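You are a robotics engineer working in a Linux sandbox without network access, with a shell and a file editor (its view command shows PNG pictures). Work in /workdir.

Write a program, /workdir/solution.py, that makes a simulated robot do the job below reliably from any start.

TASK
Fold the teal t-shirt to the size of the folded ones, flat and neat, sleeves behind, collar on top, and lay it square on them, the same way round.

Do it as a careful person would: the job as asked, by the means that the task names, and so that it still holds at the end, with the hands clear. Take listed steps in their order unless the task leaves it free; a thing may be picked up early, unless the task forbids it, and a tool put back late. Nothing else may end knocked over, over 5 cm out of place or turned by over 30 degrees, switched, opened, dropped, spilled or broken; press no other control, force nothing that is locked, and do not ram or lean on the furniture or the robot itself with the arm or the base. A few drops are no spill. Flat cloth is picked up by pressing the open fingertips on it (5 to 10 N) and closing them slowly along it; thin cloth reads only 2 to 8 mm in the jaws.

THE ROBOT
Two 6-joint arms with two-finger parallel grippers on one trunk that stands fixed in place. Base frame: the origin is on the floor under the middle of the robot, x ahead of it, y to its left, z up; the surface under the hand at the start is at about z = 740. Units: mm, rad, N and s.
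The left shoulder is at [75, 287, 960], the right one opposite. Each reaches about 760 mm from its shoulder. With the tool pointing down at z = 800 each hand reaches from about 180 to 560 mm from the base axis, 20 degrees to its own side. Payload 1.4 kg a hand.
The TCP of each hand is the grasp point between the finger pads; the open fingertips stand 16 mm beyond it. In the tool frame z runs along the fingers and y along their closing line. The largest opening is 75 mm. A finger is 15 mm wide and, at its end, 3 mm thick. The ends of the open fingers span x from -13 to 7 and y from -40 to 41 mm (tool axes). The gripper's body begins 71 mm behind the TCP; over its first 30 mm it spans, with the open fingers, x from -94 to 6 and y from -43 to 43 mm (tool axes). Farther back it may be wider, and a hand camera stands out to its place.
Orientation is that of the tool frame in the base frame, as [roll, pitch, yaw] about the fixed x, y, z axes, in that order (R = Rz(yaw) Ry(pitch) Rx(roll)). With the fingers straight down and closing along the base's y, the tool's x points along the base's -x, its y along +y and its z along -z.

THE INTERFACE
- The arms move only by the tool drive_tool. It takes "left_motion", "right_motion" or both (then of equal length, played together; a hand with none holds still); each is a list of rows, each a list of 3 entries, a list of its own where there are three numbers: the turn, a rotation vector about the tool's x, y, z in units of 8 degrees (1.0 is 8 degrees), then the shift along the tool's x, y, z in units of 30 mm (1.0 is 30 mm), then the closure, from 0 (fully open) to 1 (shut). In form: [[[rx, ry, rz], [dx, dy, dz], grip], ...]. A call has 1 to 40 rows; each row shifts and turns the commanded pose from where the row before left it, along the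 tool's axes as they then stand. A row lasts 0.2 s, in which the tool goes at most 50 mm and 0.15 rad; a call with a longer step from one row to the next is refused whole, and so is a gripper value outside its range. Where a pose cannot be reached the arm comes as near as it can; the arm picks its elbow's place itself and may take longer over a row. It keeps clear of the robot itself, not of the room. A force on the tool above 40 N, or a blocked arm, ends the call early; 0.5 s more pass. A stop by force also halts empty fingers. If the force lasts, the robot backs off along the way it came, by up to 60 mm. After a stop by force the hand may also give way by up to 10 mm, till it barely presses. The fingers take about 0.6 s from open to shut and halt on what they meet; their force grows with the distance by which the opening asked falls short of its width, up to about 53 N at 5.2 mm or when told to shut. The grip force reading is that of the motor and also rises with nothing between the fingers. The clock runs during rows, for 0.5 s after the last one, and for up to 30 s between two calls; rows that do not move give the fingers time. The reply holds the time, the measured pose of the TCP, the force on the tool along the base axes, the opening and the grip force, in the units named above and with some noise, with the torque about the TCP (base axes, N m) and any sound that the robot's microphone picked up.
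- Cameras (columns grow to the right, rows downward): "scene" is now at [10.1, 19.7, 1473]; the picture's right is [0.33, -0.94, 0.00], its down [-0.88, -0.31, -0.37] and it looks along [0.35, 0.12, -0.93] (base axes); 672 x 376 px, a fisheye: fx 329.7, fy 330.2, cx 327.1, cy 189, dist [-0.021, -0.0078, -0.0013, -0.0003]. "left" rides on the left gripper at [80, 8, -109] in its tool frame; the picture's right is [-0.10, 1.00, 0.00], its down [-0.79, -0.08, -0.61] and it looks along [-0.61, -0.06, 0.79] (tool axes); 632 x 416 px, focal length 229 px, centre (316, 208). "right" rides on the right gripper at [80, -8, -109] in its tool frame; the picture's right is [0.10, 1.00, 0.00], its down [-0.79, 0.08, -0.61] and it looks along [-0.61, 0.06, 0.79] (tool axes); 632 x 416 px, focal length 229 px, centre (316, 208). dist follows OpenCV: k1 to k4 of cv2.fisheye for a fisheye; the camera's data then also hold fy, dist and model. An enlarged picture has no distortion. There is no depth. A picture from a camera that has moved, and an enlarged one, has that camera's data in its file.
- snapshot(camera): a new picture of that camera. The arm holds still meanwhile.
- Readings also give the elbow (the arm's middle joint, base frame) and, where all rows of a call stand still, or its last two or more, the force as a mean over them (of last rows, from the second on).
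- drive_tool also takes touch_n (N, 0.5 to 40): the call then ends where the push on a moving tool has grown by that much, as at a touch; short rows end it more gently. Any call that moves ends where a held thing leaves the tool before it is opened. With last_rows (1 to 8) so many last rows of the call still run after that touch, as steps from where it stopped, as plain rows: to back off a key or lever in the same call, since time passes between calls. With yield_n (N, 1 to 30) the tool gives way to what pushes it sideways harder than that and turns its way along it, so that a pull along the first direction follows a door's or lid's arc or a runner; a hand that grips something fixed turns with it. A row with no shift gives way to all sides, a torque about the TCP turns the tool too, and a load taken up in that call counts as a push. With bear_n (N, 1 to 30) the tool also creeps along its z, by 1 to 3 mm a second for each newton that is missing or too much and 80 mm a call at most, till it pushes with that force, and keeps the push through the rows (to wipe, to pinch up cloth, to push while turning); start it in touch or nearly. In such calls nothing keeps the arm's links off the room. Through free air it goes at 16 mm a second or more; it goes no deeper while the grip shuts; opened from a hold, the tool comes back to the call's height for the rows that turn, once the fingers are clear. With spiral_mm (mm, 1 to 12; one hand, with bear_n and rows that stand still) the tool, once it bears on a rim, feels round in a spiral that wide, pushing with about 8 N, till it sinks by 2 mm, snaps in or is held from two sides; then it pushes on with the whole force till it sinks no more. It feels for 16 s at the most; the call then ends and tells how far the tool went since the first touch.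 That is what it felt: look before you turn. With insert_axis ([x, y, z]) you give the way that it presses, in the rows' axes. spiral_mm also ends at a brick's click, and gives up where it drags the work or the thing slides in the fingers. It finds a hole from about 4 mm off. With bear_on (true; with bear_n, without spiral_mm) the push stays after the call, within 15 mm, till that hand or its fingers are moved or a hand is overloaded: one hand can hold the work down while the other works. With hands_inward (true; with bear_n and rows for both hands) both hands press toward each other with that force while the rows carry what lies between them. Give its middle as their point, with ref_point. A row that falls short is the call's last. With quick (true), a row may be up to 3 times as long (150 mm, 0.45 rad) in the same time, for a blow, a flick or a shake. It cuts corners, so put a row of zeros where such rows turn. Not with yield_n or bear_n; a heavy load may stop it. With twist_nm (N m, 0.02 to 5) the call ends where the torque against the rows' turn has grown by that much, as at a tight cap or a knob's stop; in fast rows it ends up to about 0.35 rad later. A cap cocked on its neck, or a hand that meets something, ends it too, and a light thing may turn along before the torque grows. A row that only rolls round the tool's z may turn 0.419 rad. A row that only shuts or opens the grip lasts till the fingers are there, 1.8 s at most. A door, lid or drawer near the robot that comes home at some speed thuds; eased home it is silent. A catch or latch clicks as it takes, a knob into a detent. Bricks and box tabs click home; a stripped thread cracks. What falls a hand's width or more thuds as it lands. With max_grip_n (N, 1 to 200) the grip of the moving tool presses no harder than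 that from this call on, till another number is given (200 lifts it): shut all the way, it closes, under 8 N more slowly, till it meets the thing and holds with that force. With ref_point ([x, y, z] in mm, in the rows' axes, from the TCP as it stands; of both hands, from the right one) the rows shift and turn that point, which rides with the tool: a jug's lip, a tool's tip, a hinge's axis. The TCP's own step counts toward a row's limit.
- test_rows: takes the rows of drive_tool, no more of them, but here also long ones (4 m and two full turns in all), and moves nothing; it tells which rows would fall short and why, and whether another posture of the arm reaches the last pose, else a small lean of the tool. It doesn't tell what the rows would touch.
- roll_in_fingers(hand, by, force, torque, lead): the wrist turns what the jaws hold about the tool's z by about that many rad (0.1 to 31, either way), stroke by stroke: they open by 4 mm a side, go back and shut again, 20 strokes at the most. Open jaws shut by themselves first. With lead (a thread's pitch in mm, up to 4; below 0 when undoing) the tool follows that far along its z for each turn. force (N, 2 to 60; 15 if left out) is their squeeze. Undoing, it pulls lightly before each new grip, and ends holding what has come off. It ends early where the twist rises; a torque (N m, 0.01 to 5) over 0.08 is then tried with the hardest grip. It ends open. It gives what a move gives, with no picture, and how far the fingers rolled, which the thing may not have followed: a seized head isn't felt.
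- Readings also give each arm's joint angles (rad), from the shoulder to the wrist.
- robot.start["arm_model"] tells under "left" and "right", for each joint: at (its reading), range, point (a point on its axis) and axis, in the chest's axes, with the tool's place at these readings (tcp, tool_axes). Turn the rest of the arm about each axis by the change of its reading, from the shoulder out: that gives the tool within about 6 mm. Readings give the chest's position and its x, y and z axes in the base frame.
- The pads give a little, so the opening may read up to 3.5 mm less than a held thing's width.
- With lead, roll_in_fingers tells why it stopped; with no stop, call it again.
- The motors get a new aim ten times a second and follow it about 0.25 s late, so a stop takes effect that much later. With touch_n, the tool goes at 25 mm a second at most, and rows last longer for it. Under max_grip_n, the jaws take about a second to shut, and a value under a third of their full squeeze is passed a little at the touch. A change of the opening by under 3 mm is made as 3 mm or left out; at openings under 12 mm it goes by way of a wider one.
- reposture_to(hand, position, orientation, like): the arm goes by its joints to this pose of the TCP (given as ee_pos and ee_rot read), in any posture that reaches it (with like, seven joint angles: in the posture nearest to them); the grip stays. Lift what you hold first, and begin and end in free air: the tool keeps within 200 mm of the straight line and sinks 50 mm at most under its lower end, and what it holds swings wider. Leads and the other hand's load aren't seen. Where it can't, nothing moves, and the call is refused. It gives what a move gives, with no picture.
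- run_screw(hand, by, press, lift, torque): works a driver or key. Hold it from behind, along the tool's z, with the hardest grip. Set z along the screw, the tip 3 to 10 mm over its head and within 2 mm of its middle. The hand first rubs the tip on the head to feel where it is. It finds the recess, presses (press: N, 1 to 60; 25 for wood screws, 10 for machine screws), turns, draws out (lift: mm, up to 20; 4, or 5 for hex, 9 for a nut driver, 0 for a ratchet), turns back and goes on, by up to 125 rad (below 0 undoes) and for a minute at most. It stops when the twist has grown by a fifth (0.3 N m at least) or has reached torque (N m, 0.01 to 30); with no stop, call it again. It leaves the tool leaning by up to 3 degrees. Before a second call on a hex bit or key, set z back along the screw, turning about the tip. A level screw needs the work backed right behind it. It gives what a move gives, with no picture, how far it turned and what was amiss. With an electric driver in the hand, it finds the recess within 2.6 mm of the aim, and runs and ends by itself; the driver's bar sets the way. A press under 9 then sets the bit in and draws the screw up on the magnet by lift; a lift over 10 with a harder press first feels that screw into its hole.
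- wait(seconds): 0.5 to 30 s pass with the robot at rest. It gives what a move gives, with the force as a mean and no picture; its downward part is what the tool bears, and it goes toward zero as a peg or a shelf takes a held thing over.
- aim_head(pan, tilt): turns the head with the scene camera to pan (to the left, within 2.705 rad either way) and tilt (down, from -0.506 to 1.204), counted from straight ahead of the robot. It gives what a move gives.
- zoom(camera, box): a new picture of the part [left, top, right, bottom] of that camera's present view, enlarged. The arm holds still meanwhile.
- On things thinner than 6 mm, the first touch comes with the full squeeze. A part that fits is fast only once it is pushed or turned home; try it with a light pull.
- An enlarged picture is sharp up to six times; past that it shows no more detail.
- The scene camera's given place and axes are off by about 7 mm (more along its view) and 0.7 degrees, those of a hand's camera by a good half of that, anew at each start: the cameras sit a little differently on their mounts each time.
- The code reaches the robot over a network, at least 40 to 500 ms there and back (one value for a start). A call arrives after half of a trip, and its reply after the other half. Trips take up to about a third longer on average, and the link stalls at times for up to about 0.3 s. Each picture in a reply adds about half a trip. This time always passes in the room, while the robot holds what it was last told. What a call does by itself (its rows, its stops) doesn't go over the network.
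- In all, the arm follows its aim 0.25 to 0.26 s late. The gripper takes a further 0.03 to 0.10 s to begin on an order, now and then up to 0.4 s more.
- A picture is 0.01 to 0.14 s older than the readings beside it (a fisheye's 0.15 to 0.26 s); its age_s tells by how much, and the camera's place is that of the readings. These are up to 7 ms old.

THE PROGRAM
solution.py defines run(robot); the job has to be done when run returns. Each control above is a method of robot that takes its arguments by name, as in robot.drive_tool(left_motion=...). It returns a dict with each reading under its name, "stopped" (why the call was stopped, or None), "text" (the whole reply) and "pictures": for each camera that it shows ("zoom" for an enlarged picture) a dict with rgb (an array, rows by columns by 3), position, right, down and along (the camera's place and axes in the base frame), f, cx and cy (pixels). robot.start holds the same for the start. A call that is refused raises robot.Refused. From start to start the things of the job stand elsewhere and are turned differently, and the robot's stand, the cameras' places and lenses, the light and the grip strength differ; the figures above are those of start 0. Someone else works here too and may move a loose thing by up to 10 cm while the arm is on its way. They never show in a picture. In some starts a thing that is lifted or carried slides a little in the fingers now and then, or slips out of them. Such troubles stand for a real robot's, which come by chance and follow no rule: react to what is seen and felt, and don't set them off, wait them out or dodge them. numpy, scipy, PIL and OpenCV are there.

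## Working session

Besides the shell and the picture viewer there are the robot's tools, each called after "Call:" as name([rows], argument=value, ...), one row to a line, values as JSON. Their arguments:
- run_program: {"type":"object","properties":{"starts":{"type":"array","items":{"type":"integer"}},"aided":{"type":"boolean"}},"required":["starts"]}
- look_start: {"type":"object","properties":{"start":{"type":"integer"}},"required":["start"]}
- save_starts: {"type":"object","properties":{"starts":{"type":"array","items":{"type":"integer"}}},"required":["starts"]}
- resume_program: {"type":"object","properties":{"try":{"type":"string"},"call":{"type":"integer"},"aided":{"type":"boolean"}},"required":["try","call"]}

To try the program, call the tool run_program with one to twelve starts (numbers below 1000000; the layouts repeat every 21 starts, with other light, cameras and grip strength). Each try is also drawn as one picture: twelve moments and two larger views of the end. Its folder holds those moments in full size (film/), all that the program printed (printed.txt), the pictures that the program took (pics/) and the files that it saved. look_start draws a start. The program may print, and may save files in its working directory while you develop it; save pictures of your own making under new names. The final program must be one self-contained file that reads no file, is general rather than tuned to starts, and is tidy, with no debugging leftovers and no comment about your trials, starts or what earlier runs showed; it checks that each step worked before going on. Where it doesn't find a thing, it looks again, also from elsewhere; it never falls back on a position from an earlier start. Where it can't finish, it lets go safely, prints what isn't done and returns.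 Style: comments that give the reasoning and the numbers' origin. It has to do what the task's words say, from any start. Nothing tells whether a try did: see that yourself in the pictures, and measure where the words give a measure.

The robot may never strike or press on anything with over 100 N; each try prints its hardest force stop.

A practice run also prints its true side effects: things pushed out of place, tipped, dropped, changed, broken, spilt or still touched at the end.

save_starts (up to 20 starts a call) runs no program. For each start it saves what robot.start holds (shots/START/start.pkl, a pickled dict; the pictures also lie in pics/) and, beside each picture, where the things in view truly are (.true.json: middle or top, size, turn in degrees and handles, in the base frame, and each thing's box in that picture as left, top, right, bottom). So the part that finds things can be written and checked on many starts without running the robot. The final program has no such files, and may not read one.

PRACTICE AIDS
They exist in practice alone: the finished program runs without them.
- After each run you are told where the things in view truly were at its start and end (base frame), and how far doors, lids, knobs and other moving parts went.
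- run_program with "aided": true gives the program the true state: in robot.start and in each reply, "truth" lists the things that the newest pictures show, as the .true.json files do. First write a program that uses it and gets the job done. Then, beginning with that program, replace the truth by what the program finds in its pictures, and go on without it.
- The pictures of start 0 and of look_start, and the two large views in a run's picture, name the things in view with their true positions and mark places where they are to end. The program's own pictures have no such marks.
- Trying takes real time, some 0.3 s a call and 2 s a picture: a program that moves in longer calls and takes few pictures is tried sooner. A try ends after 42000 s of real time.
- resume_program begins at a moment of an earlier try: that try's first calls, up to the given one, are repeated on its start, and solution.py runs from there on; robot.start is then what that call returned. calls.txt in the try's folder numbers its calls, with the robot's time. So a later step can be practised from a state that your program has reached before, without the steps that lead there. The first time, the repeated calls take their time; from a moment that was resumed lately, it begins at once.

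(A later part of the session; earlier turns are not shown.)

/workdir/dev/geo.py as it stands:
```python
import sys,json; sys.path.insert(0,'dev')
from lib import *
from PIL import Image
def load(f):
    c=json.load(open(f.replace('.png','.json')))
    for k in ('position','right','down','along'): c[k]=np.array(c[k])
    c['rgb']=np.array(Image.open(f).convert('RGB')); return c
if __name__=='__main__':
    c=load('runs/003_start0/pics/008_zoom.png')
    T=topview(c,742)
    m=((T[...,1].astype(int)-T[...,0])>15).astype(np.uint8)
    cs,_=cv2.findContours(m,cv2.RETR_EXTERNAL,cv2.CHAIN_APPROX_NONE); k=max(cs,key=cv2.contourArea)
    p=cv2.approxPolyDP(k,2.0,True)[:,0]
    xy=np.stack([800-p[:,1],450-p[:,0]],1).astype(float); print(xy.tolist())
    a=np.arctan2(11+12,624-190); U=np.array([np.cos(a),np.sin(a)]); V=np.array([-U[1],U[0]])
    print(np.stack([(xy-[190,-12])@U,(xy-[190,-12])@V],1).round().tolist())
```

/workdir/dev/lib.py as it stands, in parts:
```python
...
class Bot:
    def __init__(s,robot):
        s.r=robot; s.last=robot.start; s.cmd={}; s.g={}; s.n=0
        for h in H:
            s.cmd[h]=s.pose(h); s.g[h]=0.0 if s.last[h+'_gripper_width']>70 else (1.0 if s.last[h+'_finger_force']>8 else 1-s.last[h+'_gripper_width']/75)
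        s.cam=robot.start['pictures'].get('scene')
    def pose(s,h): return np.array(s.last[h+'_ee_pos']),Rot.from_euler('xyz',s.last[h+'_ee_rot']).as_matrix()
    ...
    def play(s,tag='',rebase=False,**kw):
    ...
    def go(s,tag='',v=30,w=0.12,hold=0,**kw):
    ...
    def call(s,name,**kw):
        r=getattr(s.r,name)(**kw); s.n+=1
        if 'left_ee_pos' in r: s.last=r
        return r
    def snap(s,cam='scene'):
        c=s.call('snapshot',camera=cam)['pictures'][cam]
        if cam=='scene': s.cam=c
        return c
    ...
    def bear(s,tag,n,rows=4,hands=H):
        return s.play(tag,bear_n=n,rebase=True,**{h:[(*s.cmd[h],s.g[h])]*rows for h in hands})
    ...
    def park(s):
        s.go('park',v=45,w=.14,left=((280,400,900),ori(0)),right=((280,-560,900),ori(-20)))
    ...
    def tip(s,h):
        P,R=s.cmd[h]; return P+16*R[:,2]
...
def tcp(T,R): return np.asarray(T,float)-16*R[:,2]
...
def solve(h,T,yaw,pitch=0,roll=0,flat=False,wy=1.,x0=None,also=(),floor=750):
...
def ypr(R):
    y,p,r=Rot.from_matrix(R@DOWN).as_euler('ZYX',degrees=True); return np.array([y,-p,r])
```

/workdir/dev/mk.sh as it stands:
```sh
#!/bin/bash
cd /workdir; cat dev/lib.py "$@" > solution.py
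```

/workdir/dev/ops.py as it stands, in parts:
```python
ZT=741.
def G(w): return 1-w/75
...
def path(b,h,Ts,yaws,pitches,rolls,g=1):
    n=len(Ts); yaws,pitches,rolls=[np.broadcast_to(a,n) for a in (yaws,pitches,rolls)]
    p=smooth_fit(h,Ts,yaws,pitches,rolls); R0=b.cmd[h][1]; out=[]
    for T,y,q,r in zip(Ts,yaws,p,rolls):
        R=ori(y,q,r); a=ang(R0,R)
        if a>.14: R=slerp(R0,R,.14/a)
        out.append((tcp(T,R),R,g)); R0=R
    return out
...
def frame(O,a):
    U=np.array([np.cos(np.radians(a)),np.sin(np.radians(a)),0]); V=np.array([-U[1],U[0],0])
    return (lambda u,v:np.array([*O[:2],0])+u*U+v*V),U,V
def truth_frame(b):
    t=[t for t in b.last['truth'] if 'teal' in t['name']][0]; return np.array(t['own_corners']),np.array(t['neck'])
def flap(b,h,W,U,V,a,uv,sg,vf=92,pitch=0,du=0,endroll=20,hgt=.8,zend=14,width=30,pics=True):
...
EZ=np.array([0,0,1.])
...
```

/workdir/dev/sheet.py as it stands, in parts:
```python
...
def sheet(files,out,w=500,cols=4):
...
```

Call:
run_program(starts=[0], aided=true)

```text
start 0: the program ran to its end; ended at 127 s after 92 calls; force stops 0; side effects: none; picture: runs/011_start0/film.png
truly, at the start (base frame, mm): teal t-shirt middle [421.0, 0.0, 742.0], its own corners (two of the hem, then the upper outer ends) [[199.0, -178.0, 742.0], [181.0, 154.0, 742.0], [523.0, 258.0, 743.0], [549.0, -246.0, 743.0]], the middle of its top edge [624.0, 11.0, 742.0], 100% lying open; folded white t-shirt middle [336.0, -409.0, 771.0], turned -73.0 degrees; folded yellow t-shirt middle [346.0, -398.0, 750.0], turned -75.0 degrees
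truly, at the end (base frame, mm): teal t-shirt middle [387.0, 12.0, 743.0], its own corners (two of the hem, then the upper outer ends) [[156.0, -131.0, 742.0], [171.0, 164.0, 742.0], [497.0, 255.0, 742.0], [476.0, -235.0, 742.0]], the middle of its top edge [588.0, 6.0, 742.0], 97% lying open; folded yellow t-shirt middle [346.0, -398.0, 750.0], turned -75.0 degrees; folded white t-shirt middle [336.0, -409.0, 771.0], turned -73.0 degrees
[3 t=4] park | l 280,400,901 e-0,0,1 F-2,-0,-1 w74.9 | r 281,-558,899 e1,2,-1 F-1,1,1 w74.9
[8 t=11] bear | r 225,149,765 e0,0,0 F0,-2,6 w30.2
[11 t=14] (42, 160, -18, 30, 5, 6, 1) | r 225,139,778 e2,-2,-11 F0,0,-2 w0.4
[19 t=22] bear | r 229,140,764 e0,0,0 F0,-2,8 w30.2
[22 t=31] (42, 148, -18, 30, 5, 6, 0) | r 228,140,777 e1,1,-12 F2,2,-2 w0.0
[30 t=39] bear | r 228,172,764 e0,0,0 F-1,-6,9 w30.2
[33 t=44] (42, 160, -18, 30, 9, 12, 0) | r 228,173,773 e4,-0,-15 F1,1,-1 w0.0
[41 t=52] bear | r 276,179,761 e0,0,0 F2,-1,11 w43.9
[44 t=58] (100, 155, 0, 44, 8, 12, 0) | r 278,181,771 e2,-3,-13 F0,1,-2 w0.0
[52 t=67] bear | r 307,-125,757 e0,0,0 F-1,-0,10 w29.9
[55 t=71] (150, -160, 0, 30, 5, 6, 1) | r 308,-113,778 e1,2,-5 F1,0,-3 w0.4
[63 t=79] bear | r 308,-123,756 e0,0,0 F-1,-1,13 w30.2
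[66 t=85] (150, -160, 0, 30, 8, 12, 0) | r 309,-122,776 e0,-4,-6 F1,0,-2 w2.9
[74 t=93] bear | r 309,-124,758 e0,0,0 F-0,-1,12 w29.9
[77 t=108] (150, -145, 0, 30, 8, 12, 0) | r 309,-124,777 e-0,-4,-5 F1,1,-2 w2.9
[85 t=116] bear | r 310,6,758 e0,0,0 F-0,-0,11 w29.9
[88 t=124] (150, 0, 0, 30, 8, 12, 0) | r 312,7,774 e2,-0,-9 F0,0,-2 w3.2
real 551.3022615909576
```

```bash
cd /workdir; cat > dev/crop.py <<'EOF'
import sys,glob,os
from PIL import Image
run=sorted(glob.glob('runs/*'))[-1] if sys.argv[1]=='last' else glob.glob(f'runs/{sys.argv[1]}*')[0]
cols=int(sys.argv[2])
fs=[f for f in sorted(glob.glob(run+'/pics/*.png')) if ('left' in f or 'right' in f) and '/000_' not in f]
W=Image.new('RGB',(cols*280,((len(fs)-1)//cols+1)*220))
for i,f in enumerate(fs): W.paste(Image.open(f).crop((206,90,426,265)).resize((276,218),Image.LANCZOS),(i%cols*280,i//cols*220))
W.save('pics/sheet.png')
EOF
python3 dev/crop.py last 6
```

```text
(no output)
```

View /workdir/pics/sheet.png

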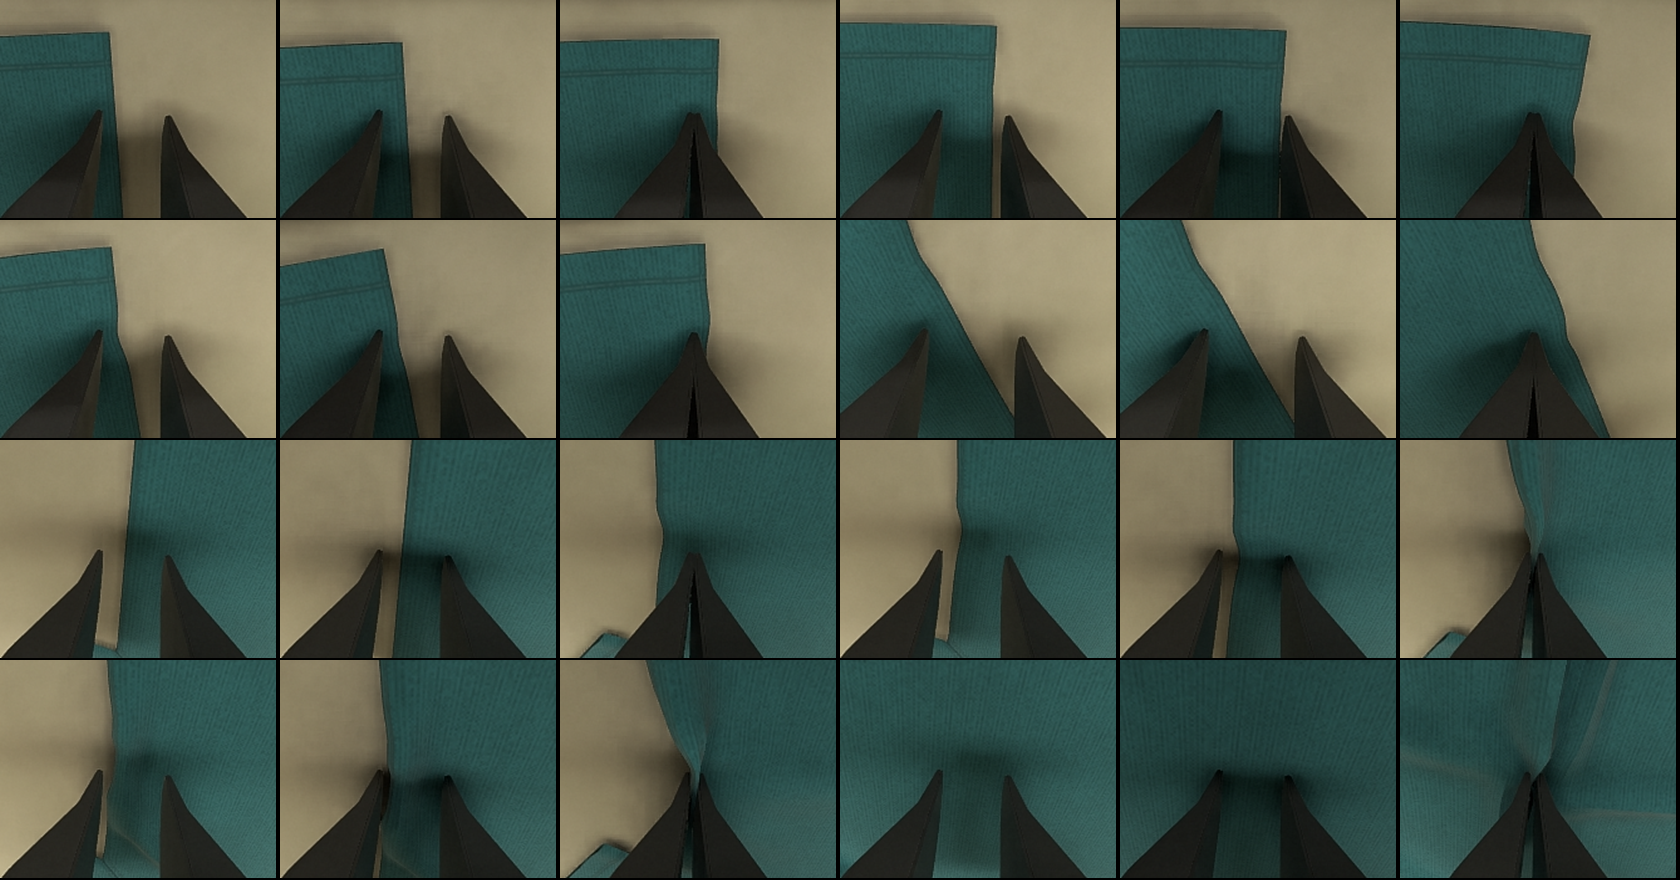

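```bash
cd /workdir; cat > dev/al.py <<'EOF'
import sys,pickle,glob; sys.path.insert(0,'dev')
from geo import *
from scipy.optimize import least_squares
from scipy import ndimage as ndi
HALF=np.array([(0,0),(0,166.5),(266,168),(253,205),(336,256),(346,255),(402,167),(440,74),(455,53),(442,28),(438,0)],float)
POLY=np.vstack([HALF,HALF[-2:0:-1]*[1,-1]])
def teal(rgb):
    f=cv2.GaussianBlur(rgb,(3,3),0).astype(np.float32); return ((f[...,1]+f[...,2])/2>1.25*f[...,0]+4).astype(np.uint8)
def sdf(poly):
    m=np.zeros((1000,1400),np.uint8); cv2.fillPoly(m,[np.round((poly[:,::-1]+[700,0])*16).astype(np.int32)],1,shift=4)
    D=cv2.distanceTransform(1-m,cv2.DIST_L2,5)-cv2.distanceTransform(m,cv2.DIST_L2,5)
    return lambda p:ndi.map_coordinates(D,[p[:,0],p[:,1]+700],order=1,mode='nearest')
def edge(c):
    m=cv2.morphologyEx(teal(c['rgb']),cv2.MORPH_OPEN,np.ones((3,3),np.uint8)); g=c['rgb'].astype(float).mean(-1)
    lit=(c['rgb'][...,0]>1.6*np.median(c['rgb'][...,0][m>0])+15)&(m==0)
    ks=[k[:,0] for k in cv2.findContours(m,cv2.RETR_EXTERNAL,cv2.CHAIN_APPROX_NONE)[0] if cv2.contourArea(k)>200]
    p=np.vstack(ks); near=cv2.dilate(lit.astype(np.uint8),np.ones((5,5),np.uint8))
    dark=cv2.dilate(cv2.erode(((~lit)&(m==0)).astype(np.uint8),np.ones((4,4),np.uint8)),np.ones((11,11),np.uint8))
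    p=p[(near[p[:,1],p[:,0]]>0)&(dark[p[:,1],p[:,0]]==0)&(p.min(1)>2)&(p[:,0]<629)&(p[:,1]<413)]
    return p[::3]
def align(c,h,D,z=743):
    p=edge(c); rays=c['along']+np.outer((p[:,0]-c['cx'])/c['f'],c['right'])+np.outer((p[:,1]-c['cy'])/c['f'],c['down'])
    s=1 if h=='left' else -1
    M=np.array([[-.1*s,1,0],[-.79,-.08*s,-.61],[-.61,-.06*s,.79]]); R=np.linalg.solve(M,np.array([c['right'],c['down'],c['along']])).T
    T=c['position']+R@np.array([-83,-8*s,125])
    def hit(x):
        Q=Rot.from_rotvec(x[:3]).as_matrix(); o=T+Q@(c['position']-T)+x[3:]; r=rays@Q.T; t=(z-o[2])/np.minimum(r[:,2],-.05); return o+r*t[:,None],t*np.linalg.norm(r,axis=1),r
    _,rng,r=hit(np.zeros(6)); sig=.7+rng/228/np.maximum(-r[:,2]/np.linalg.norm(r,axis=1),.1)
    x=np.zeros(6)
    for sc in (10,3,1):
        x=least_squares(lambda x:np.concatenate([D(hit(x)[0])/sig,x/np.array([.07,.07,.07,10,10,6])]),x,loss='soft_l1' if sc>1 else 'cauchy',f_scale=sc,x_scale=[.01]*3+[1]*3,diff_step=None,jac='3-point').x
    e=D(hit(x)[0])/sig
    return T,R,x,np.median(abs(e)),len(p)
def truthpoly(t):
    c=np.array(t['own_corners'])[:,:2]; O=(c[0]+c[1])/2; U=np.array(t['neck'][:2])-O; U/=np.linalg.norm(U)
    return O+POLY@np.array([U,[-U[1],U[0]]])
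if __name__=='__main__':
    for i in range(20):
        d=pickle.load(open(f'shots/{i}/start.pkl','rb'))
        t=[t for t in json.load(open(f'shots/{i}/pics/000_scene.true.json'))['things'] if 'teal' in t['name']][0]; D=sdf(truthpoly(t)); o=f'{i}'
        for h in H:
            T,R,x,e,n=align(d['pictures'][h],h,D); o+=f' | {h[0]} {T.round()} rot {np.degrees(x[:3])} d {x[3:]} e{e:.1f}'
        print(o)
        if i==0: D0=D
    for f,h in [('004_start0/pics/009_right','right'),('004_start0/pics/004_left','left'),('008_start0/pics/009_right','right')]+[(f[5:-4],'right') for f in sorted(glob.glob('runs/011*/pics/0[01]*_right.png'))[1:3]]:
        T,R,x,e,n=align(load('runs/'+f+'.png'),h,D0); print(f,T,ypr(R),'rot',np.degrees(x[:3]),x[3:],round(e,1),n)
EOF
python3 dev/al.py
```

```text
0 | l [260.  94. 983.] rot [-2.4 -1.2 -1.2] d [-10.4  -0.7  17.9] e0.3 | r [ 357. -171.  936.] rot [ 0.1 -4.4  1.1] d [3.9 3.9 3.6] e0.5
1 | l [289. 177. 997.] rot [1.8 0.6 1.3] d [-0.8  4.9 13.7] e0.3 | r [273. -56. 969.] rot [-0.9  0.8 -2.7] d [-8.5 -4.3 12.3] e0.4
2 | l [318. 107. 972.] rot [ 0.2 -2.2 -0.3] d [-0.6 -0.4 17.2] e0.4 | r [ 319. -107.  961.] rot [ 0.6  0.5 -0.2] d [-5.2 -2.4  9.1] e0.4
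3 | l [326.  82. 937.] rot [3.  1.5 0.5] d [-4.3  7.3 11.6] e0.3 | r [ 348. -193.  936.] rot [-2.5  0.1  2. ] d [ 1.9 -8.9  1. ] e0.3
4 | l [379. 251. 936.] rot [ 0.  -3.4 -0.9] d [-8.6  4.4 15.2] e0.4 | r [265. -75. 999.] rot [-0.8 -3.2  1.4] d [-11.8  -1.9  12.8] e0.4
5 | l [329.  74. 936.] rot [1.2 1.2 2.2] d [-8.4  9.3 18.9] e0.4 | r [ 325. -228.  974.] rot [-3.8  0.9 -1.1] d [-0.9 -6.1  3.5] e0.4
6 | l [362. 170. 936.] rot [-1.5 -1.3 -2.2] d [-2.7 -2.9  8.5] e0.4 | r [ 313. -125.  936.] rot [-1.4 -0.1 -1. ] d [-0.  -2.4  0.1] e0.0
7 | l [324. 233. 961.] rot [-1.6 -4.8 -0.5] d [-8.7 -1.8  9.8] e0.3 | r [275. -47. 979.] rot [ 2.1 -0.6 -1.8] d [-11.1  -0.5  16.1] e0.3
8 | l [336. 216. 936.] rot [2.2 0.6 1.5] d [-8.   8.1 20.8] e0.3 | r [328. -80. 936.] rot [ 1.  -4.2 -2.7] d [-0.5  6.3  1.6] e0.4
9 | l [333. 218. 936.] rot [0.5 2.4 4.1] d [-3.6  5.5 13.3] e0.3 | r [273. -58. 964.] rot [ 0.4 -1.7  0.1] d [-10.6 -12.5   1.7] e0.2
10 | l [ 290.  175. 1007.] rot [-0.3 -4.4  0.6] d [-11.2  -6.7  13.4] e0.2 | r [330. -77. 936.] rot [ 1.7 -0.1  0.9] d [ 1.2 -1.2  8.1] e0.4
11 | l [318. 113. 936.] rot [ 2.5  3.7 -0.3] d [ 2.8 12.7  5.9] e0.3 | r [ 312. -134.  999.] rot [ 0.6 -3.   0.7] d [-6.3  3.9  8.5] e0.4
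12 | l [338. 214. 935.] rot [ 0.9 -4.5  1.4] d [-4.   2.7 18.8] e0.4 | r [267. -73. 998.] rot [-0.9  0.1  4.4] d [-9.6 -9.6 11.4] e0.3
13 | l [284. 184. 993.] rot [ 1.1 -0.5  1.8] d [-1.3  2.8 10.6] e0.3 | r [273. -55. 960.] rot [-1.3 -0.9  2.5] d [-0.7 -8.   8.2] e0.3
14 | l [ 308.  135. 1000.] rot [ 3.1 -2.4 -1.2] d [-0.4 -2.1 10.2] e0.4 | r [ 316. -113.  966.] rot [ 0.5  1.7 -0.2] d [-1.  -6.6  9.6] e0.4
15 | l [271.  57. 936.] rot [1.3 1.1 0.4] d [-7.8 12.   8.2] e0.4 | r [ 302. -257.  988.] rot [ 0.7 -4.2 -4.5] d [-4.4 -7.7 17.7] e0.4
16 | l [314. 118. 956.] rot [-1.6 -0.5  3.2] d [-0.9 -5.6  7.3] e0.3 | r [ 298. -155.  982.] rot [-0.4 -1.  -1. ] d [-2.2 -9.9 12.5] e0.4
17 | l [334. 218. 936.] rot [-0.3 -3.  -3.3] d [-0.3  4.   3.8] e0.3 | r [274. -42. 960.] rot [-3.  -2.7 -0.6] d [-5.2 -1.2  9.6] e0.3
18 | l [307. 136. 997.] rot [ 1.3 -3.2 -1.8] d [ 0.8 -0.9 12.3] e0.3 | r [ 319. -109.  936.] rot [ 0.4 -2.4 -1.7] d [-6.4 -0.1 15. ] e0.3
19 | l [326.  80. 936.] rot [ 1.8  0.4 -1.7] d [-2.6  6.3  7.2] e0.3 | r [ 348. -261.  975.] rot [ 0.9 -2.1  2.4] d [ 5.5 -3.4 10.2] e0.4
004_start0/pics/009_right [ 329.2 -149.1  741.2] [ 0.5 -0.3  0.3] rot [ 0.1 -5.5  0.4] [ 1.4  3.2 -2.9] 0.3 99
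004_start0/pics/004_left [330.2 120.4 816.7] [-78.9  34.4  -0.5] rot [-2.2 -0.  -2.4] [-1.8 -2.7  0.5] 0.2 57
008_start0/pics/009_right [ 235.6 -158.3  748.2] [  3.3 -21.8  -0.4] rot [-0.  -4.4  1.5] [8.9 5.  1.2] 0.2 82
011_start0/pics/007_right [226.7 154.4 768.4] [ -6.  -17.4   0.9] rot [-1.1  0.8  1.8] [ 0.2 17.3  2.8] 0.2 97
011_start0/pics/010_right [221.9 150.1 748.4] [ -6.4 -18.4  -0.1] rot [-0.4  1.6  1.5] [ 0.3 13.8  6.2] 0.3 99
```

```bash
cd /workdir
cat > dev/e9.py <<'EOF'
def run(robot):
    b=Bot(robot); t0=time.time()
    b.call('aim_head',pan=0.0,tilt=1.1); b.snap(); b.park()
    show=b.show; b.show=lambda *a:None
    h='right'
    for (u,v,pitch,roll,width,force,rows) in [(100,-100,0,4,30,8,8),(200,-100,0,-4,30,8,8),(300,-100,0,8,30,8,8),(100,0,0,0,18,8,6),(200,0,-18,0,30,8,8),(300,0,30,0,30,8,8),(60,-160,0,6,30,8,8),(200,-160,0,12,30,8,8),(100,80,0,0,30,4,6)]:
        c,n=truth_frame(b); d=c[1]-c[0]; a=np.degrees(np.arctan2(-d[0],d[1])); W,U,V=frame((c[0]+c[1])/2,a)
        T=W(u,v)+EZ*ZT; R,x=solve(h,T,a,pitch,roll,flat=True,wy=3,also=[T+50*EZ])
        b.go('over',v=45,w=.14,**{h:(tcp(T+35*EZ,R),R,G(width))})
        b.go('near',v=20,**{h:(b.cmd[h][0]-[0,0,27],)})
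        b.bear('bear',force,rows=5,hands=[h]); b.snap(h)
        P,R=b.cmd[h]
        b.play('pinch',bear_n=force,rebase=True,**{h:[(P,R,G(width*(1-t))) for t in np.linspace(0,1,rows+1)[1:]]+[(P,R,1)]*2}); z=b.tip(h)[2]
        b.go('lift',v=10,**{h:(b.cmd[h][0]+[0,0,25],)}); show(str((u,v,pitch,roll,width,force,rows))+f' z{z:.0f} {ypr(R)}',[h]); b.snap(h)
        b.go('open',hold=2,**{h:(None,None,G(30))})
        b.go('up',**{h:(b.cmd[h][0]+[0,0,20],)})
    print('real',time.time()-t0)
EOF
dev/mk.sh dev/ops.py dev/e9.py
```

```text
(no output)
```

Call:
run_program(starts=[0], aided=true)

```text
start 0: the program ran to its end; ended at 109 s after 84 calls; force stops 0; side effects: none; picture: runs/012_start0/film.png
truly, at the start (base frame, mm): teal t-shirt middle [421.0, 0.0, 742.0], its own corners (two of the hem, then the upper outer ends) [[199.0, -178.0, 742.0], [181.0, 154.0, 742.0], [523.0, 258.0, 743.0], [549.0, -246.0, 743.0]], the middle of its top edge [624.0, 11.0, 742.0], 100% lying open; folded white t-shirt middle [336.0, -409.0, 771.0], turned -73.0 degrees; folded yellow t-shirt middle [346.0, -398.0, 750.0], turned -75.0 degrees
truly, at the end (base frame, mm): teal t-shirt middle [432.0, 0.0, 744.0], its own corners (two of the hem, then the upper outer ends) [[216.0, -171.0, 742.0], [215.0, 160.0, 747.0], [547.0, 229.0, 742.0], [530.0, -223.0, 742.0]], the middle of its top edge [625.0, 12.0, 751.0], 92% lying open
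[3 t=4] park | l 279,401,901 e-1,1,1 F-2,-0,-1 w74.9 | r 280,-559,899 e0,1,-1 F-1,1,1 w74.9
[9 t=14] (100, -100, 0, 4, 30, 8, 8) z741 [ 3.4 -0.5  3.5] | r 294,-105,776 e2,3,-6 F2,-0,-2 w0.0
[18 t=25] (200, -100, 0, -4, 30, 8, 8) z741 [ 2.8  0.2 -3.4] | r 396,-92,775 e0,-1,-8 F0,0,-2 w1.8
[27 t=37] (300, -100, 0, 8, 30, 8, 8) z741 [3.6 1.1 6.5] | r 505,-94,771 e1,1,-11 F2,1,-1 w2.2
[36 t=49] (100, 0, 0, 0, 18, 8, 6) z742 [ 4.2 -0.7 -0.4] | r 297,-10,774 e2,1,-9 F0,-0,-1 w0.0
[45 t=59] (200, 0, -18, 0, 30, 8, 8) z745 [ 2.3 -8.9 -0.1] | r 395,-5,774 e1,0,-11 F0,0,-2 w2.2
[54 t=69] (300, 0, 30, 0, 30, 8, 8) z735 [ 2.7 31.2  0.1] | r 507,-2,760 e-5,-3,-14 F-0,0,-1 w2.9
[63 t=80] (60, -160, 0, 6, 30, 8, 8) z741 [ 3.7 -2.4  4.8] | r 279,-178,777 e3,-1,-5 F0,-1,-1 w0.0
[72 t=90] (200, -160, 0, 12, 30, 8, 8) z740 [ 4.   0.1 10.6] | r 429,-171,772 e2,6,-8 F1,-0,-1 w0.0
[81 t=107] (100, 80, 0, 0, 30, 4, 6) z744 [4.2 0.2 2. ] | r 309,76,778 e-0,0,-6 F0,1,-1 w2.2
real 375.5555634498596
```

```bash
cd /workdir; python3 dev/crop.py last 6
```

```text
(no output)
```

View /workdir/pics/sheet.png

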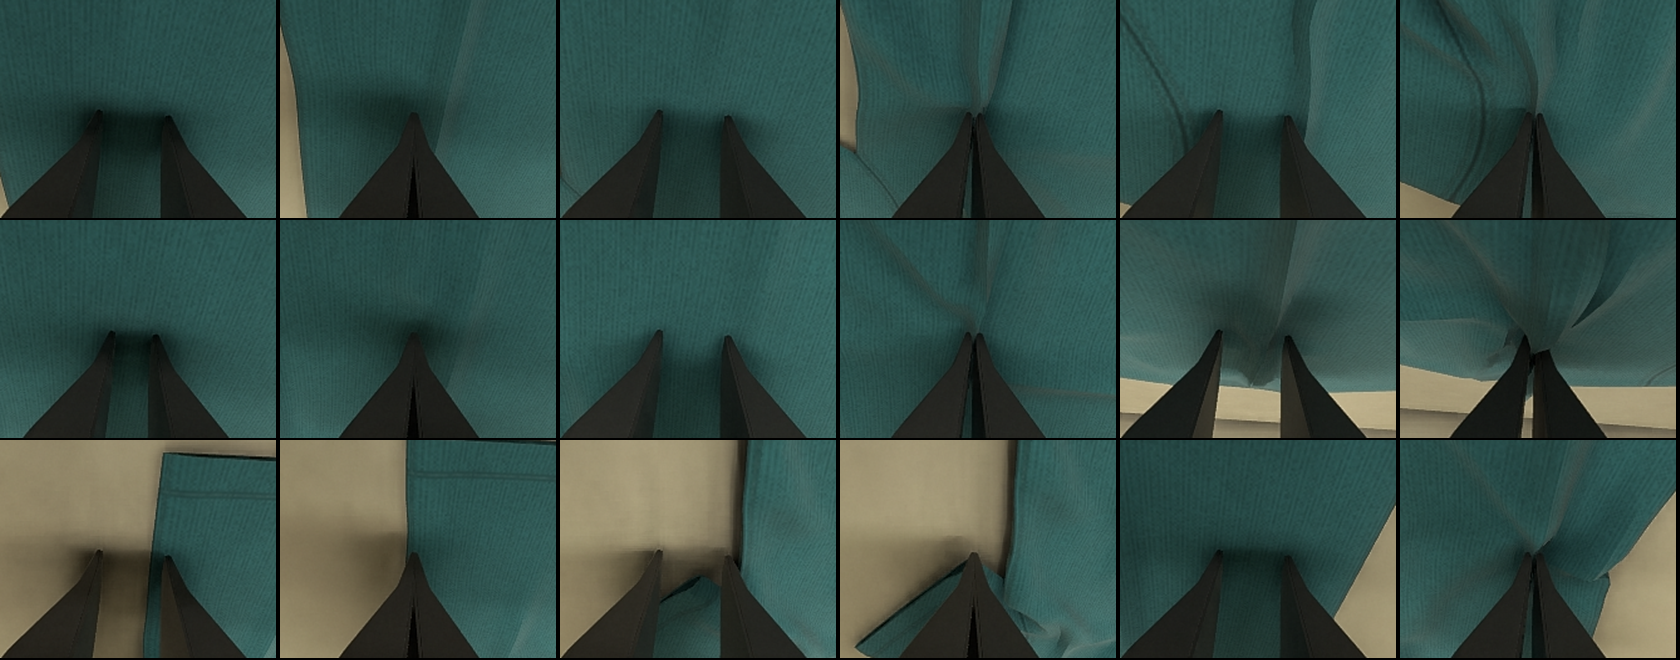

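```bash
cd /workdir; ls; ls dev runs; cat dev/lib.py
```

```text
dev
pics
runs
shots
solution.py
start0
dev:
al.py
coll.py
crop.py
e1.py
e2.py
e3.py
e4.py
e5.py
e6.py
e7.py
e8.py
e9.py
geo.py
kin.py
lib.py
mk.sh
ops.py
sheet.py
t.py

runs:
002_start1
003_start0
004_start0
005_start0
006_start0
007_start0
008_start0
009_start0
010_start0
011_start0
012_start0
import numpy as np, cv2, time
from scipy.spatial.transform import Rotation as Rot
np.set_printoptions(precision=1,suppress=True,linewidth=160)
H=('left','right')
DOWN=np.diag([-1.,1,-1])
def Rz(a): return Rot.from_euler('z',a,degrees=True).as_matrix()
def Ry(a): return Rot.from_euler('y',a,degrees=True).as_matrix()
def Rx(a): return Rot.from_euler('x',a,degrees=True).as_matrix()
def ori(yaw,pitch=0,roll=0):
    "yaw 0: camera toward robot. pitch>0: fingers point away from the camera side (forward); roll>0: fingers point to +y(local)"
    return Rz(yaw)@Ry(-pitch)@Rx(roll)@DOWN
def slerp(A,B,t): return A@Rot.from_rotvec(t*Rot.from_matrix(A.T@B).as_rotvec()).as_matrix()
def ang(A,B): return np.linalg.norm(Rot.from_matrix(A.T@B).as_rotvec())
def project(c,P):
    d=np.asarray(P,float)-c['position']
    x,y,z=d@c['right'],d@c['down'],d@c['along']
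    if c.get('model')=='fisheye':
        r=np.hypot(x,y)+1e-9; th=np.arctan2(r,z); k=c['dist']
        td=th*(1+k[0]*th**2+k[1]*th**4+k[2]*th**6+k[3]*th**8)
        return np.stack([c['cx']+c['f']*td*x/r,c['cy']+c['fy']*td*y/r],-1)
    return np.stack([c['cx']+c['f']*x/z,c['cy']+c['f']*y/z],-1)
def topview(c,z,x0=120,x1=800,y0=-650,y1=450,s=1.0):
    X,Y=np.meshgrid(np.arange(x1,x0,-s),np.arange(y1,y0,-s),indexing='ij')
    uv=project(c,np.stack([X,Y,np.full_like(X,z,dtype=float)],-1)).astype(np.float32)
    return cv2.remap(c['rgb'],uv[...,0],uv[...,1],cv2.INTER_LINEAR)
class Bot:
    def __init__(s,robot):
        s.r=robot; s.last=robot.start; s.cmd={}; s.g={}; s.n=0
        for h in H:
            s.cmd[h]=s.pose(h); s.g[h]=0.0 if s.last[h+'_gripper_width']>70 else (1.0 if s.last[h+'_finger_force']>8 else 1-s.last[h+'_gripper_width']/75)
        s.cam=robot.start['pictures'].get('scene')
    def pose(s,h): return np.array(s.last[h+'_ee_pos']),Rot.from_euler('xyz',s.last[h+'_ee_rot']).as_matrix()
    def show(s,tag,hs=H):
        o=f"[{s.n} t={s.last['clock']:.0f}] {tag}"
        f=lambda v:','.join(f'{x:.0f}' for x in v)
        for h in hs:
            P,R=s.pose(h)
            o+=f" | {h[0]} {f(P)} e{f(P-s.cmd[h][0])} F{f(s.last[h+'_contact_force'])} w{s.last[h+'_gripper_width']}"
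        std=('clock','left_','right_','chest','head pan','left joints allow','right joints allow')
        ex=[l for l in s.last['text'].split('\n') if not l.startswith(std)]
        ex=[e.replace('the force on the tool changed by as much as was asked; the commanded pose now lies on the row\'s line, as far along as the tool got','touch')[:200] for e in ex]
        print(o,*['\n    ! '+e for e in ex])
    def play(s,tag='',rebase=False,**kw):
        tr={h:kw.pop(h) for h in H if h in kw}
        n=max(len(t) for t in tr.values())
        for h in tr: tr[h]=list(tr[h])+[tr[h][-1]]*(n-len(tr[h]))
        for i in range(0,n,40):
            a={}
            for h,t in tr.items():
                P,R=s.cmd[h]; rows=[]
                for Q,S,g in t[i:i+40]:
                    rows.append([(Rot.from_matrix(R.T@S).as_rotvec()/np.radians(8)).tolist(),(R.T@(Q-P)/30).tolist(),float(np.clip(g,0,1))]); P,R=Q,S
                a[h+'_motion']=rows; s.cmd[h]=(np.array(P),R); s.g[h]=rows[-1][2]
            s.last=s.r.drive_tool(**a,**kw); s.n+=1
            s.show(tag,list(tr))
            if s.last['stopped'] or rebase or 'out of reach' in s.last['text']:
                for h in tr: s.cmd[h]=s.pose(h)
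                break
        return s.last
    def go(s,tag='',v=30,w=0.12,hold=0,**kw):
        "left=(P,R,g) with None for keep"
        tg={h:kw.pop(h) for h in H if h in kw}; n=1
        for h,t in tg.items():
            t=list(t)+[None]*(3-len(t)); P,R=s.cmd[h]
            tg[h]=(P if t[0] is None else np.array(t[0],float),R if t[1] is None else t[1],s.g[h] if t[2] is None else t[2])
            n=max(n,int(np.ceil(np.linalg.norm(tg[h][0]-P)/v)),int(np.ceil(ang(R,tg[h][1])/w)))
        for h,(Q,S,g) in tg.items():
            P,R=s.cmd[h]
            kw[h]=[(P+(Q-P)*k/n,slerp(R,S,k/n),g) for k in range(1,n+1)]+[(Q,S,g)]*hold
        return s.play(tag,**kw)
    def call(s,name,**kw):
        r=getattr(s.r,name)(**kw); s.n+=1
        if 'left_ee_pos' in r: s.last=r
        return r
    def snap(s,cam='scene'):
        c=s.call('snapshot',camera=cam)['pictures'][cam]
        if cam=='scene': s.cam=c
        return c
    def zoom(s,box,cam='scene'):
        c=s.call('zoom',camera=cam,box=[int(b) for b in box])['pictures']['zoom']; return c
    def zoom_at(s,P,half):
        u,v=project(s.cam,P); return s.zoom([max(u-half,0),max(v-half,0),min(u+half,671),min(v+half,375)])
    def truth(s):
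        for t in s.last.get('truth',[]):
            if 'teal' in t['name']: print('  truth',{k:v for k,v in t.items() if k not in('name','box','corners')})
    def bear(s,tag,n,rows=4,hands=H):
        return s.play(tag,bear_n=n,rebase=True,**{h:[(*s.cmd[h],s.g[h])]*rows for h in hands})
    def touch(s,h,depth=30,n=4):
        return s.go('touch',v=4,touch_n=n,**{h:(s.cmd[h][0]-[0,0,depth],)})
    def park(s):
        s.go('park',v=45,w=.14,left=((280,400,900),ori(0)),right=((280,-560,900),ori(-20)))
    def top(s):
        return s.zoom([200,40,480,320])
    def tip(s,h):
        P,R=s.cmd[h]; return P+16*R[:,2]
BASE={'left':np.array([60.,300,960]),'right':np.array([60.,-300,960])}
def ik(h,P,R):
    "returns joint angles and the smallest margin (rad; reach counted 200 mm per rad)"
    x,z=R[:,0],R[:,2]
    Y=np.asarray(P,float)-166.3*z-44*x-BASE[h]
    az=np.arctan2(Y[1],Y[0]); er=np.array([np.cos(az),np.sin(az),0]); et=np.array([-er[1],er[0],0])
    pitch=np.arctan2(z@er,z[2])%(2*np.pi)
    side=np.arcsin(np.clip(z@et,-1,1))
    wr,wz=Y@er-74*np.sin(pitch)-20,Y[2]-74*np.cos(pitch)
    D=np.hypot(wr,wz); L1,L2=264,252.2
    el=np.arccos(np.clip((D*D-L1*L1-L2*L2)/(2*L1*L2),-1,1))
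    q1=np.arctan2(wr,wz)-np.arctan2(L2*np.sin(el),L1+L2*np.cos(el))
    q3=el+np.arctan2(60,245); q4=pitch-q1-q3
    x0=np.cos(pitch)*er-np.sin(pitch)*np.array([0,0,1.])
    roll=np.arctan2(np.cross(x0,x)@z,x0@x)
    m=min((L1+L2-D)/200,1.536-abs(q4),2.059-abs(roll),1.536-abs(side),3.054-q3,2.059-q1,q1+1.536)
    return np.array([az,q1,q3,q4,side,roll]),m
def tcp(T,R): return np.asarray(T,float)-16*R[:,2]
def fit(h,T,yaw,pitch=0,roll=0,need=0.07):
    best=None
    for d in sorted(range(-60,61,2),key=abs):
        if not -55<=pitch+d<=42: continue
        R=ori(yaw,pitch+d,roll); m=ik(h,tcp(T,R),R)[1]
        if m>=need: return pitch+d
        if best is None or m>best[0]: best=(m,pitch+d)
    print('  nofit',h,T,yaw,best); return best[1]
def tp(h,T,yaw,pitch=0,roll=0,g=None):
    R=ori(yaw,fit(h,T,yaw,pitch,roll),roll); return (tcp(T,R),R,g)
from scipy.optimize import minimize
BODY=np.array([(x,y,z) for x in (6,-94) for y in (-43,43) for z in (-71,-101,-130)]+[(x,y,z) for x in (65,95) for y in (-22,22) for z in (-95,-125)],float)
def margins(h,T,R,floor=750):
    P=tcp(T,R); x,z=R[:,0],R[:,2]
    Y=P-166.3*z-44*x-BASE[h]
    az=np.arctan2(Y[1],Y[0]); er=np.array([np.cos(az),np.sin(az),0]); et=np.array([-er[1],er[0],0])
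    pitch=np.arctan2(z@er,z[2])%(2*np.pi)
    wr,wz=Y@er-74*np.sin(pitch)-20,Y[2]-74*np.cos(pitch)
    D=np.hypot(wr,wz); L1,L2=264,252.2
    el=np.arccos(np.clip((D*D-L1*L1-L2*L2)/(2*L1*L2),-1,.995))
    q1=np.arctan2(wr,wz)-np.arctan2(L2*np.sin(el),L1+L2*np.cos(el))
    q4=pitch-q1-el-np.arctan2(60,245)
    x0=np.cos(pitch)*er-np.sin(pitch)*np.array([0,0,1.])
    roll=np.arctan2(np.cross(x0,x)@z,x0@x)
    B=P+BODY@R.T
    dx,dz=B[:,0]-167,B[:,2]-852
    plate=np.where((dx>0)&(dz>0),np.hypot(dx,dz),np.maximum(dx,dz))
    return np.concatenate([[(L1+L2-D-12)/200,1.536-.07-abs(q4),2.059-.08-abs(roll)],(plate-24)/200,(B[:,2]-floor)/200])
def solve(h,T,yaw,pitch=0,roll=0,flat=False,wy=1.,x0=None,also=(),floor=750):
    want=np.radians([yaw,pitch,roll]); w=np.array([wy,1,1]); n=2 if flat else 3
    def mk(x):
        a=want.copy(); a[:n]+=x; return ori(*np.degrees(a))
    def con(x):
        R=mk(x); return np.concatenate([margins(h,Q,R,floor) for Q in (T,*also)])
    x=np.zeros(n)
    if con(x).min()<0:
        r=minimize(lambda x:(w[:n]*x*x).sum(),x if x0 is None else x0,constraints={'type':'ineq','fun':con},method='SLSQP',bounds=[(-1.5,1.5)]*n,options={'maxiter':60})
        x=r.x
        if con(x).min()<-.01: print('  nosolve',h,np.array(T),np.degrees(x),con(x).argmin(),round(con(x).min(),2))
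    return mk(x),x
def track(b,tag,g=1,floor=750,wy=1.,**kw):
    "h=[(T,yaw,pitch,roll),...]"
    tr={h:kw.pop(h) for h in H if h in kw}; out={h:[] for h in tr}; prev={h:(b.tip(h),b.cmd[h][1]) for h in tr}; x0={h:None for h in tr}
    for k in range(len(next(iter(tr.values())))):
        nx={}
        for h in tr:
            R,x0[h]=solve(h,*tr[h][k][:4],x0=x0[h],floor=floor,wy=wy); nx[h]=(np.array(tr[h][k][0],float),R)
        n=max(int(max(ang(prev[h][1],nx[h][1])/.12,np.linalg.norm(prev[h][0]-nx[h][0])/45))+1 for h in tr)
        for h in tr:
            for j in range(1,n+1):
                R=slerp(prev[h][1],nx[h][1],j/n); out[h].append((tcp(prev[h][0]+(nx[h][0]-prev[h][0])*j/n,R),R,tr[h][k][4] if len(tr[h][k])>4 else (b.g[h] if g is None else g)))
        prev=nx
    return b.play(tag,**out,**kw)
def ypr(R):
    y,p,r=Rot.from_matrix(R@DOWN).as_euler('ZYX',degrees=True); return np.array([y,-p,r])
```

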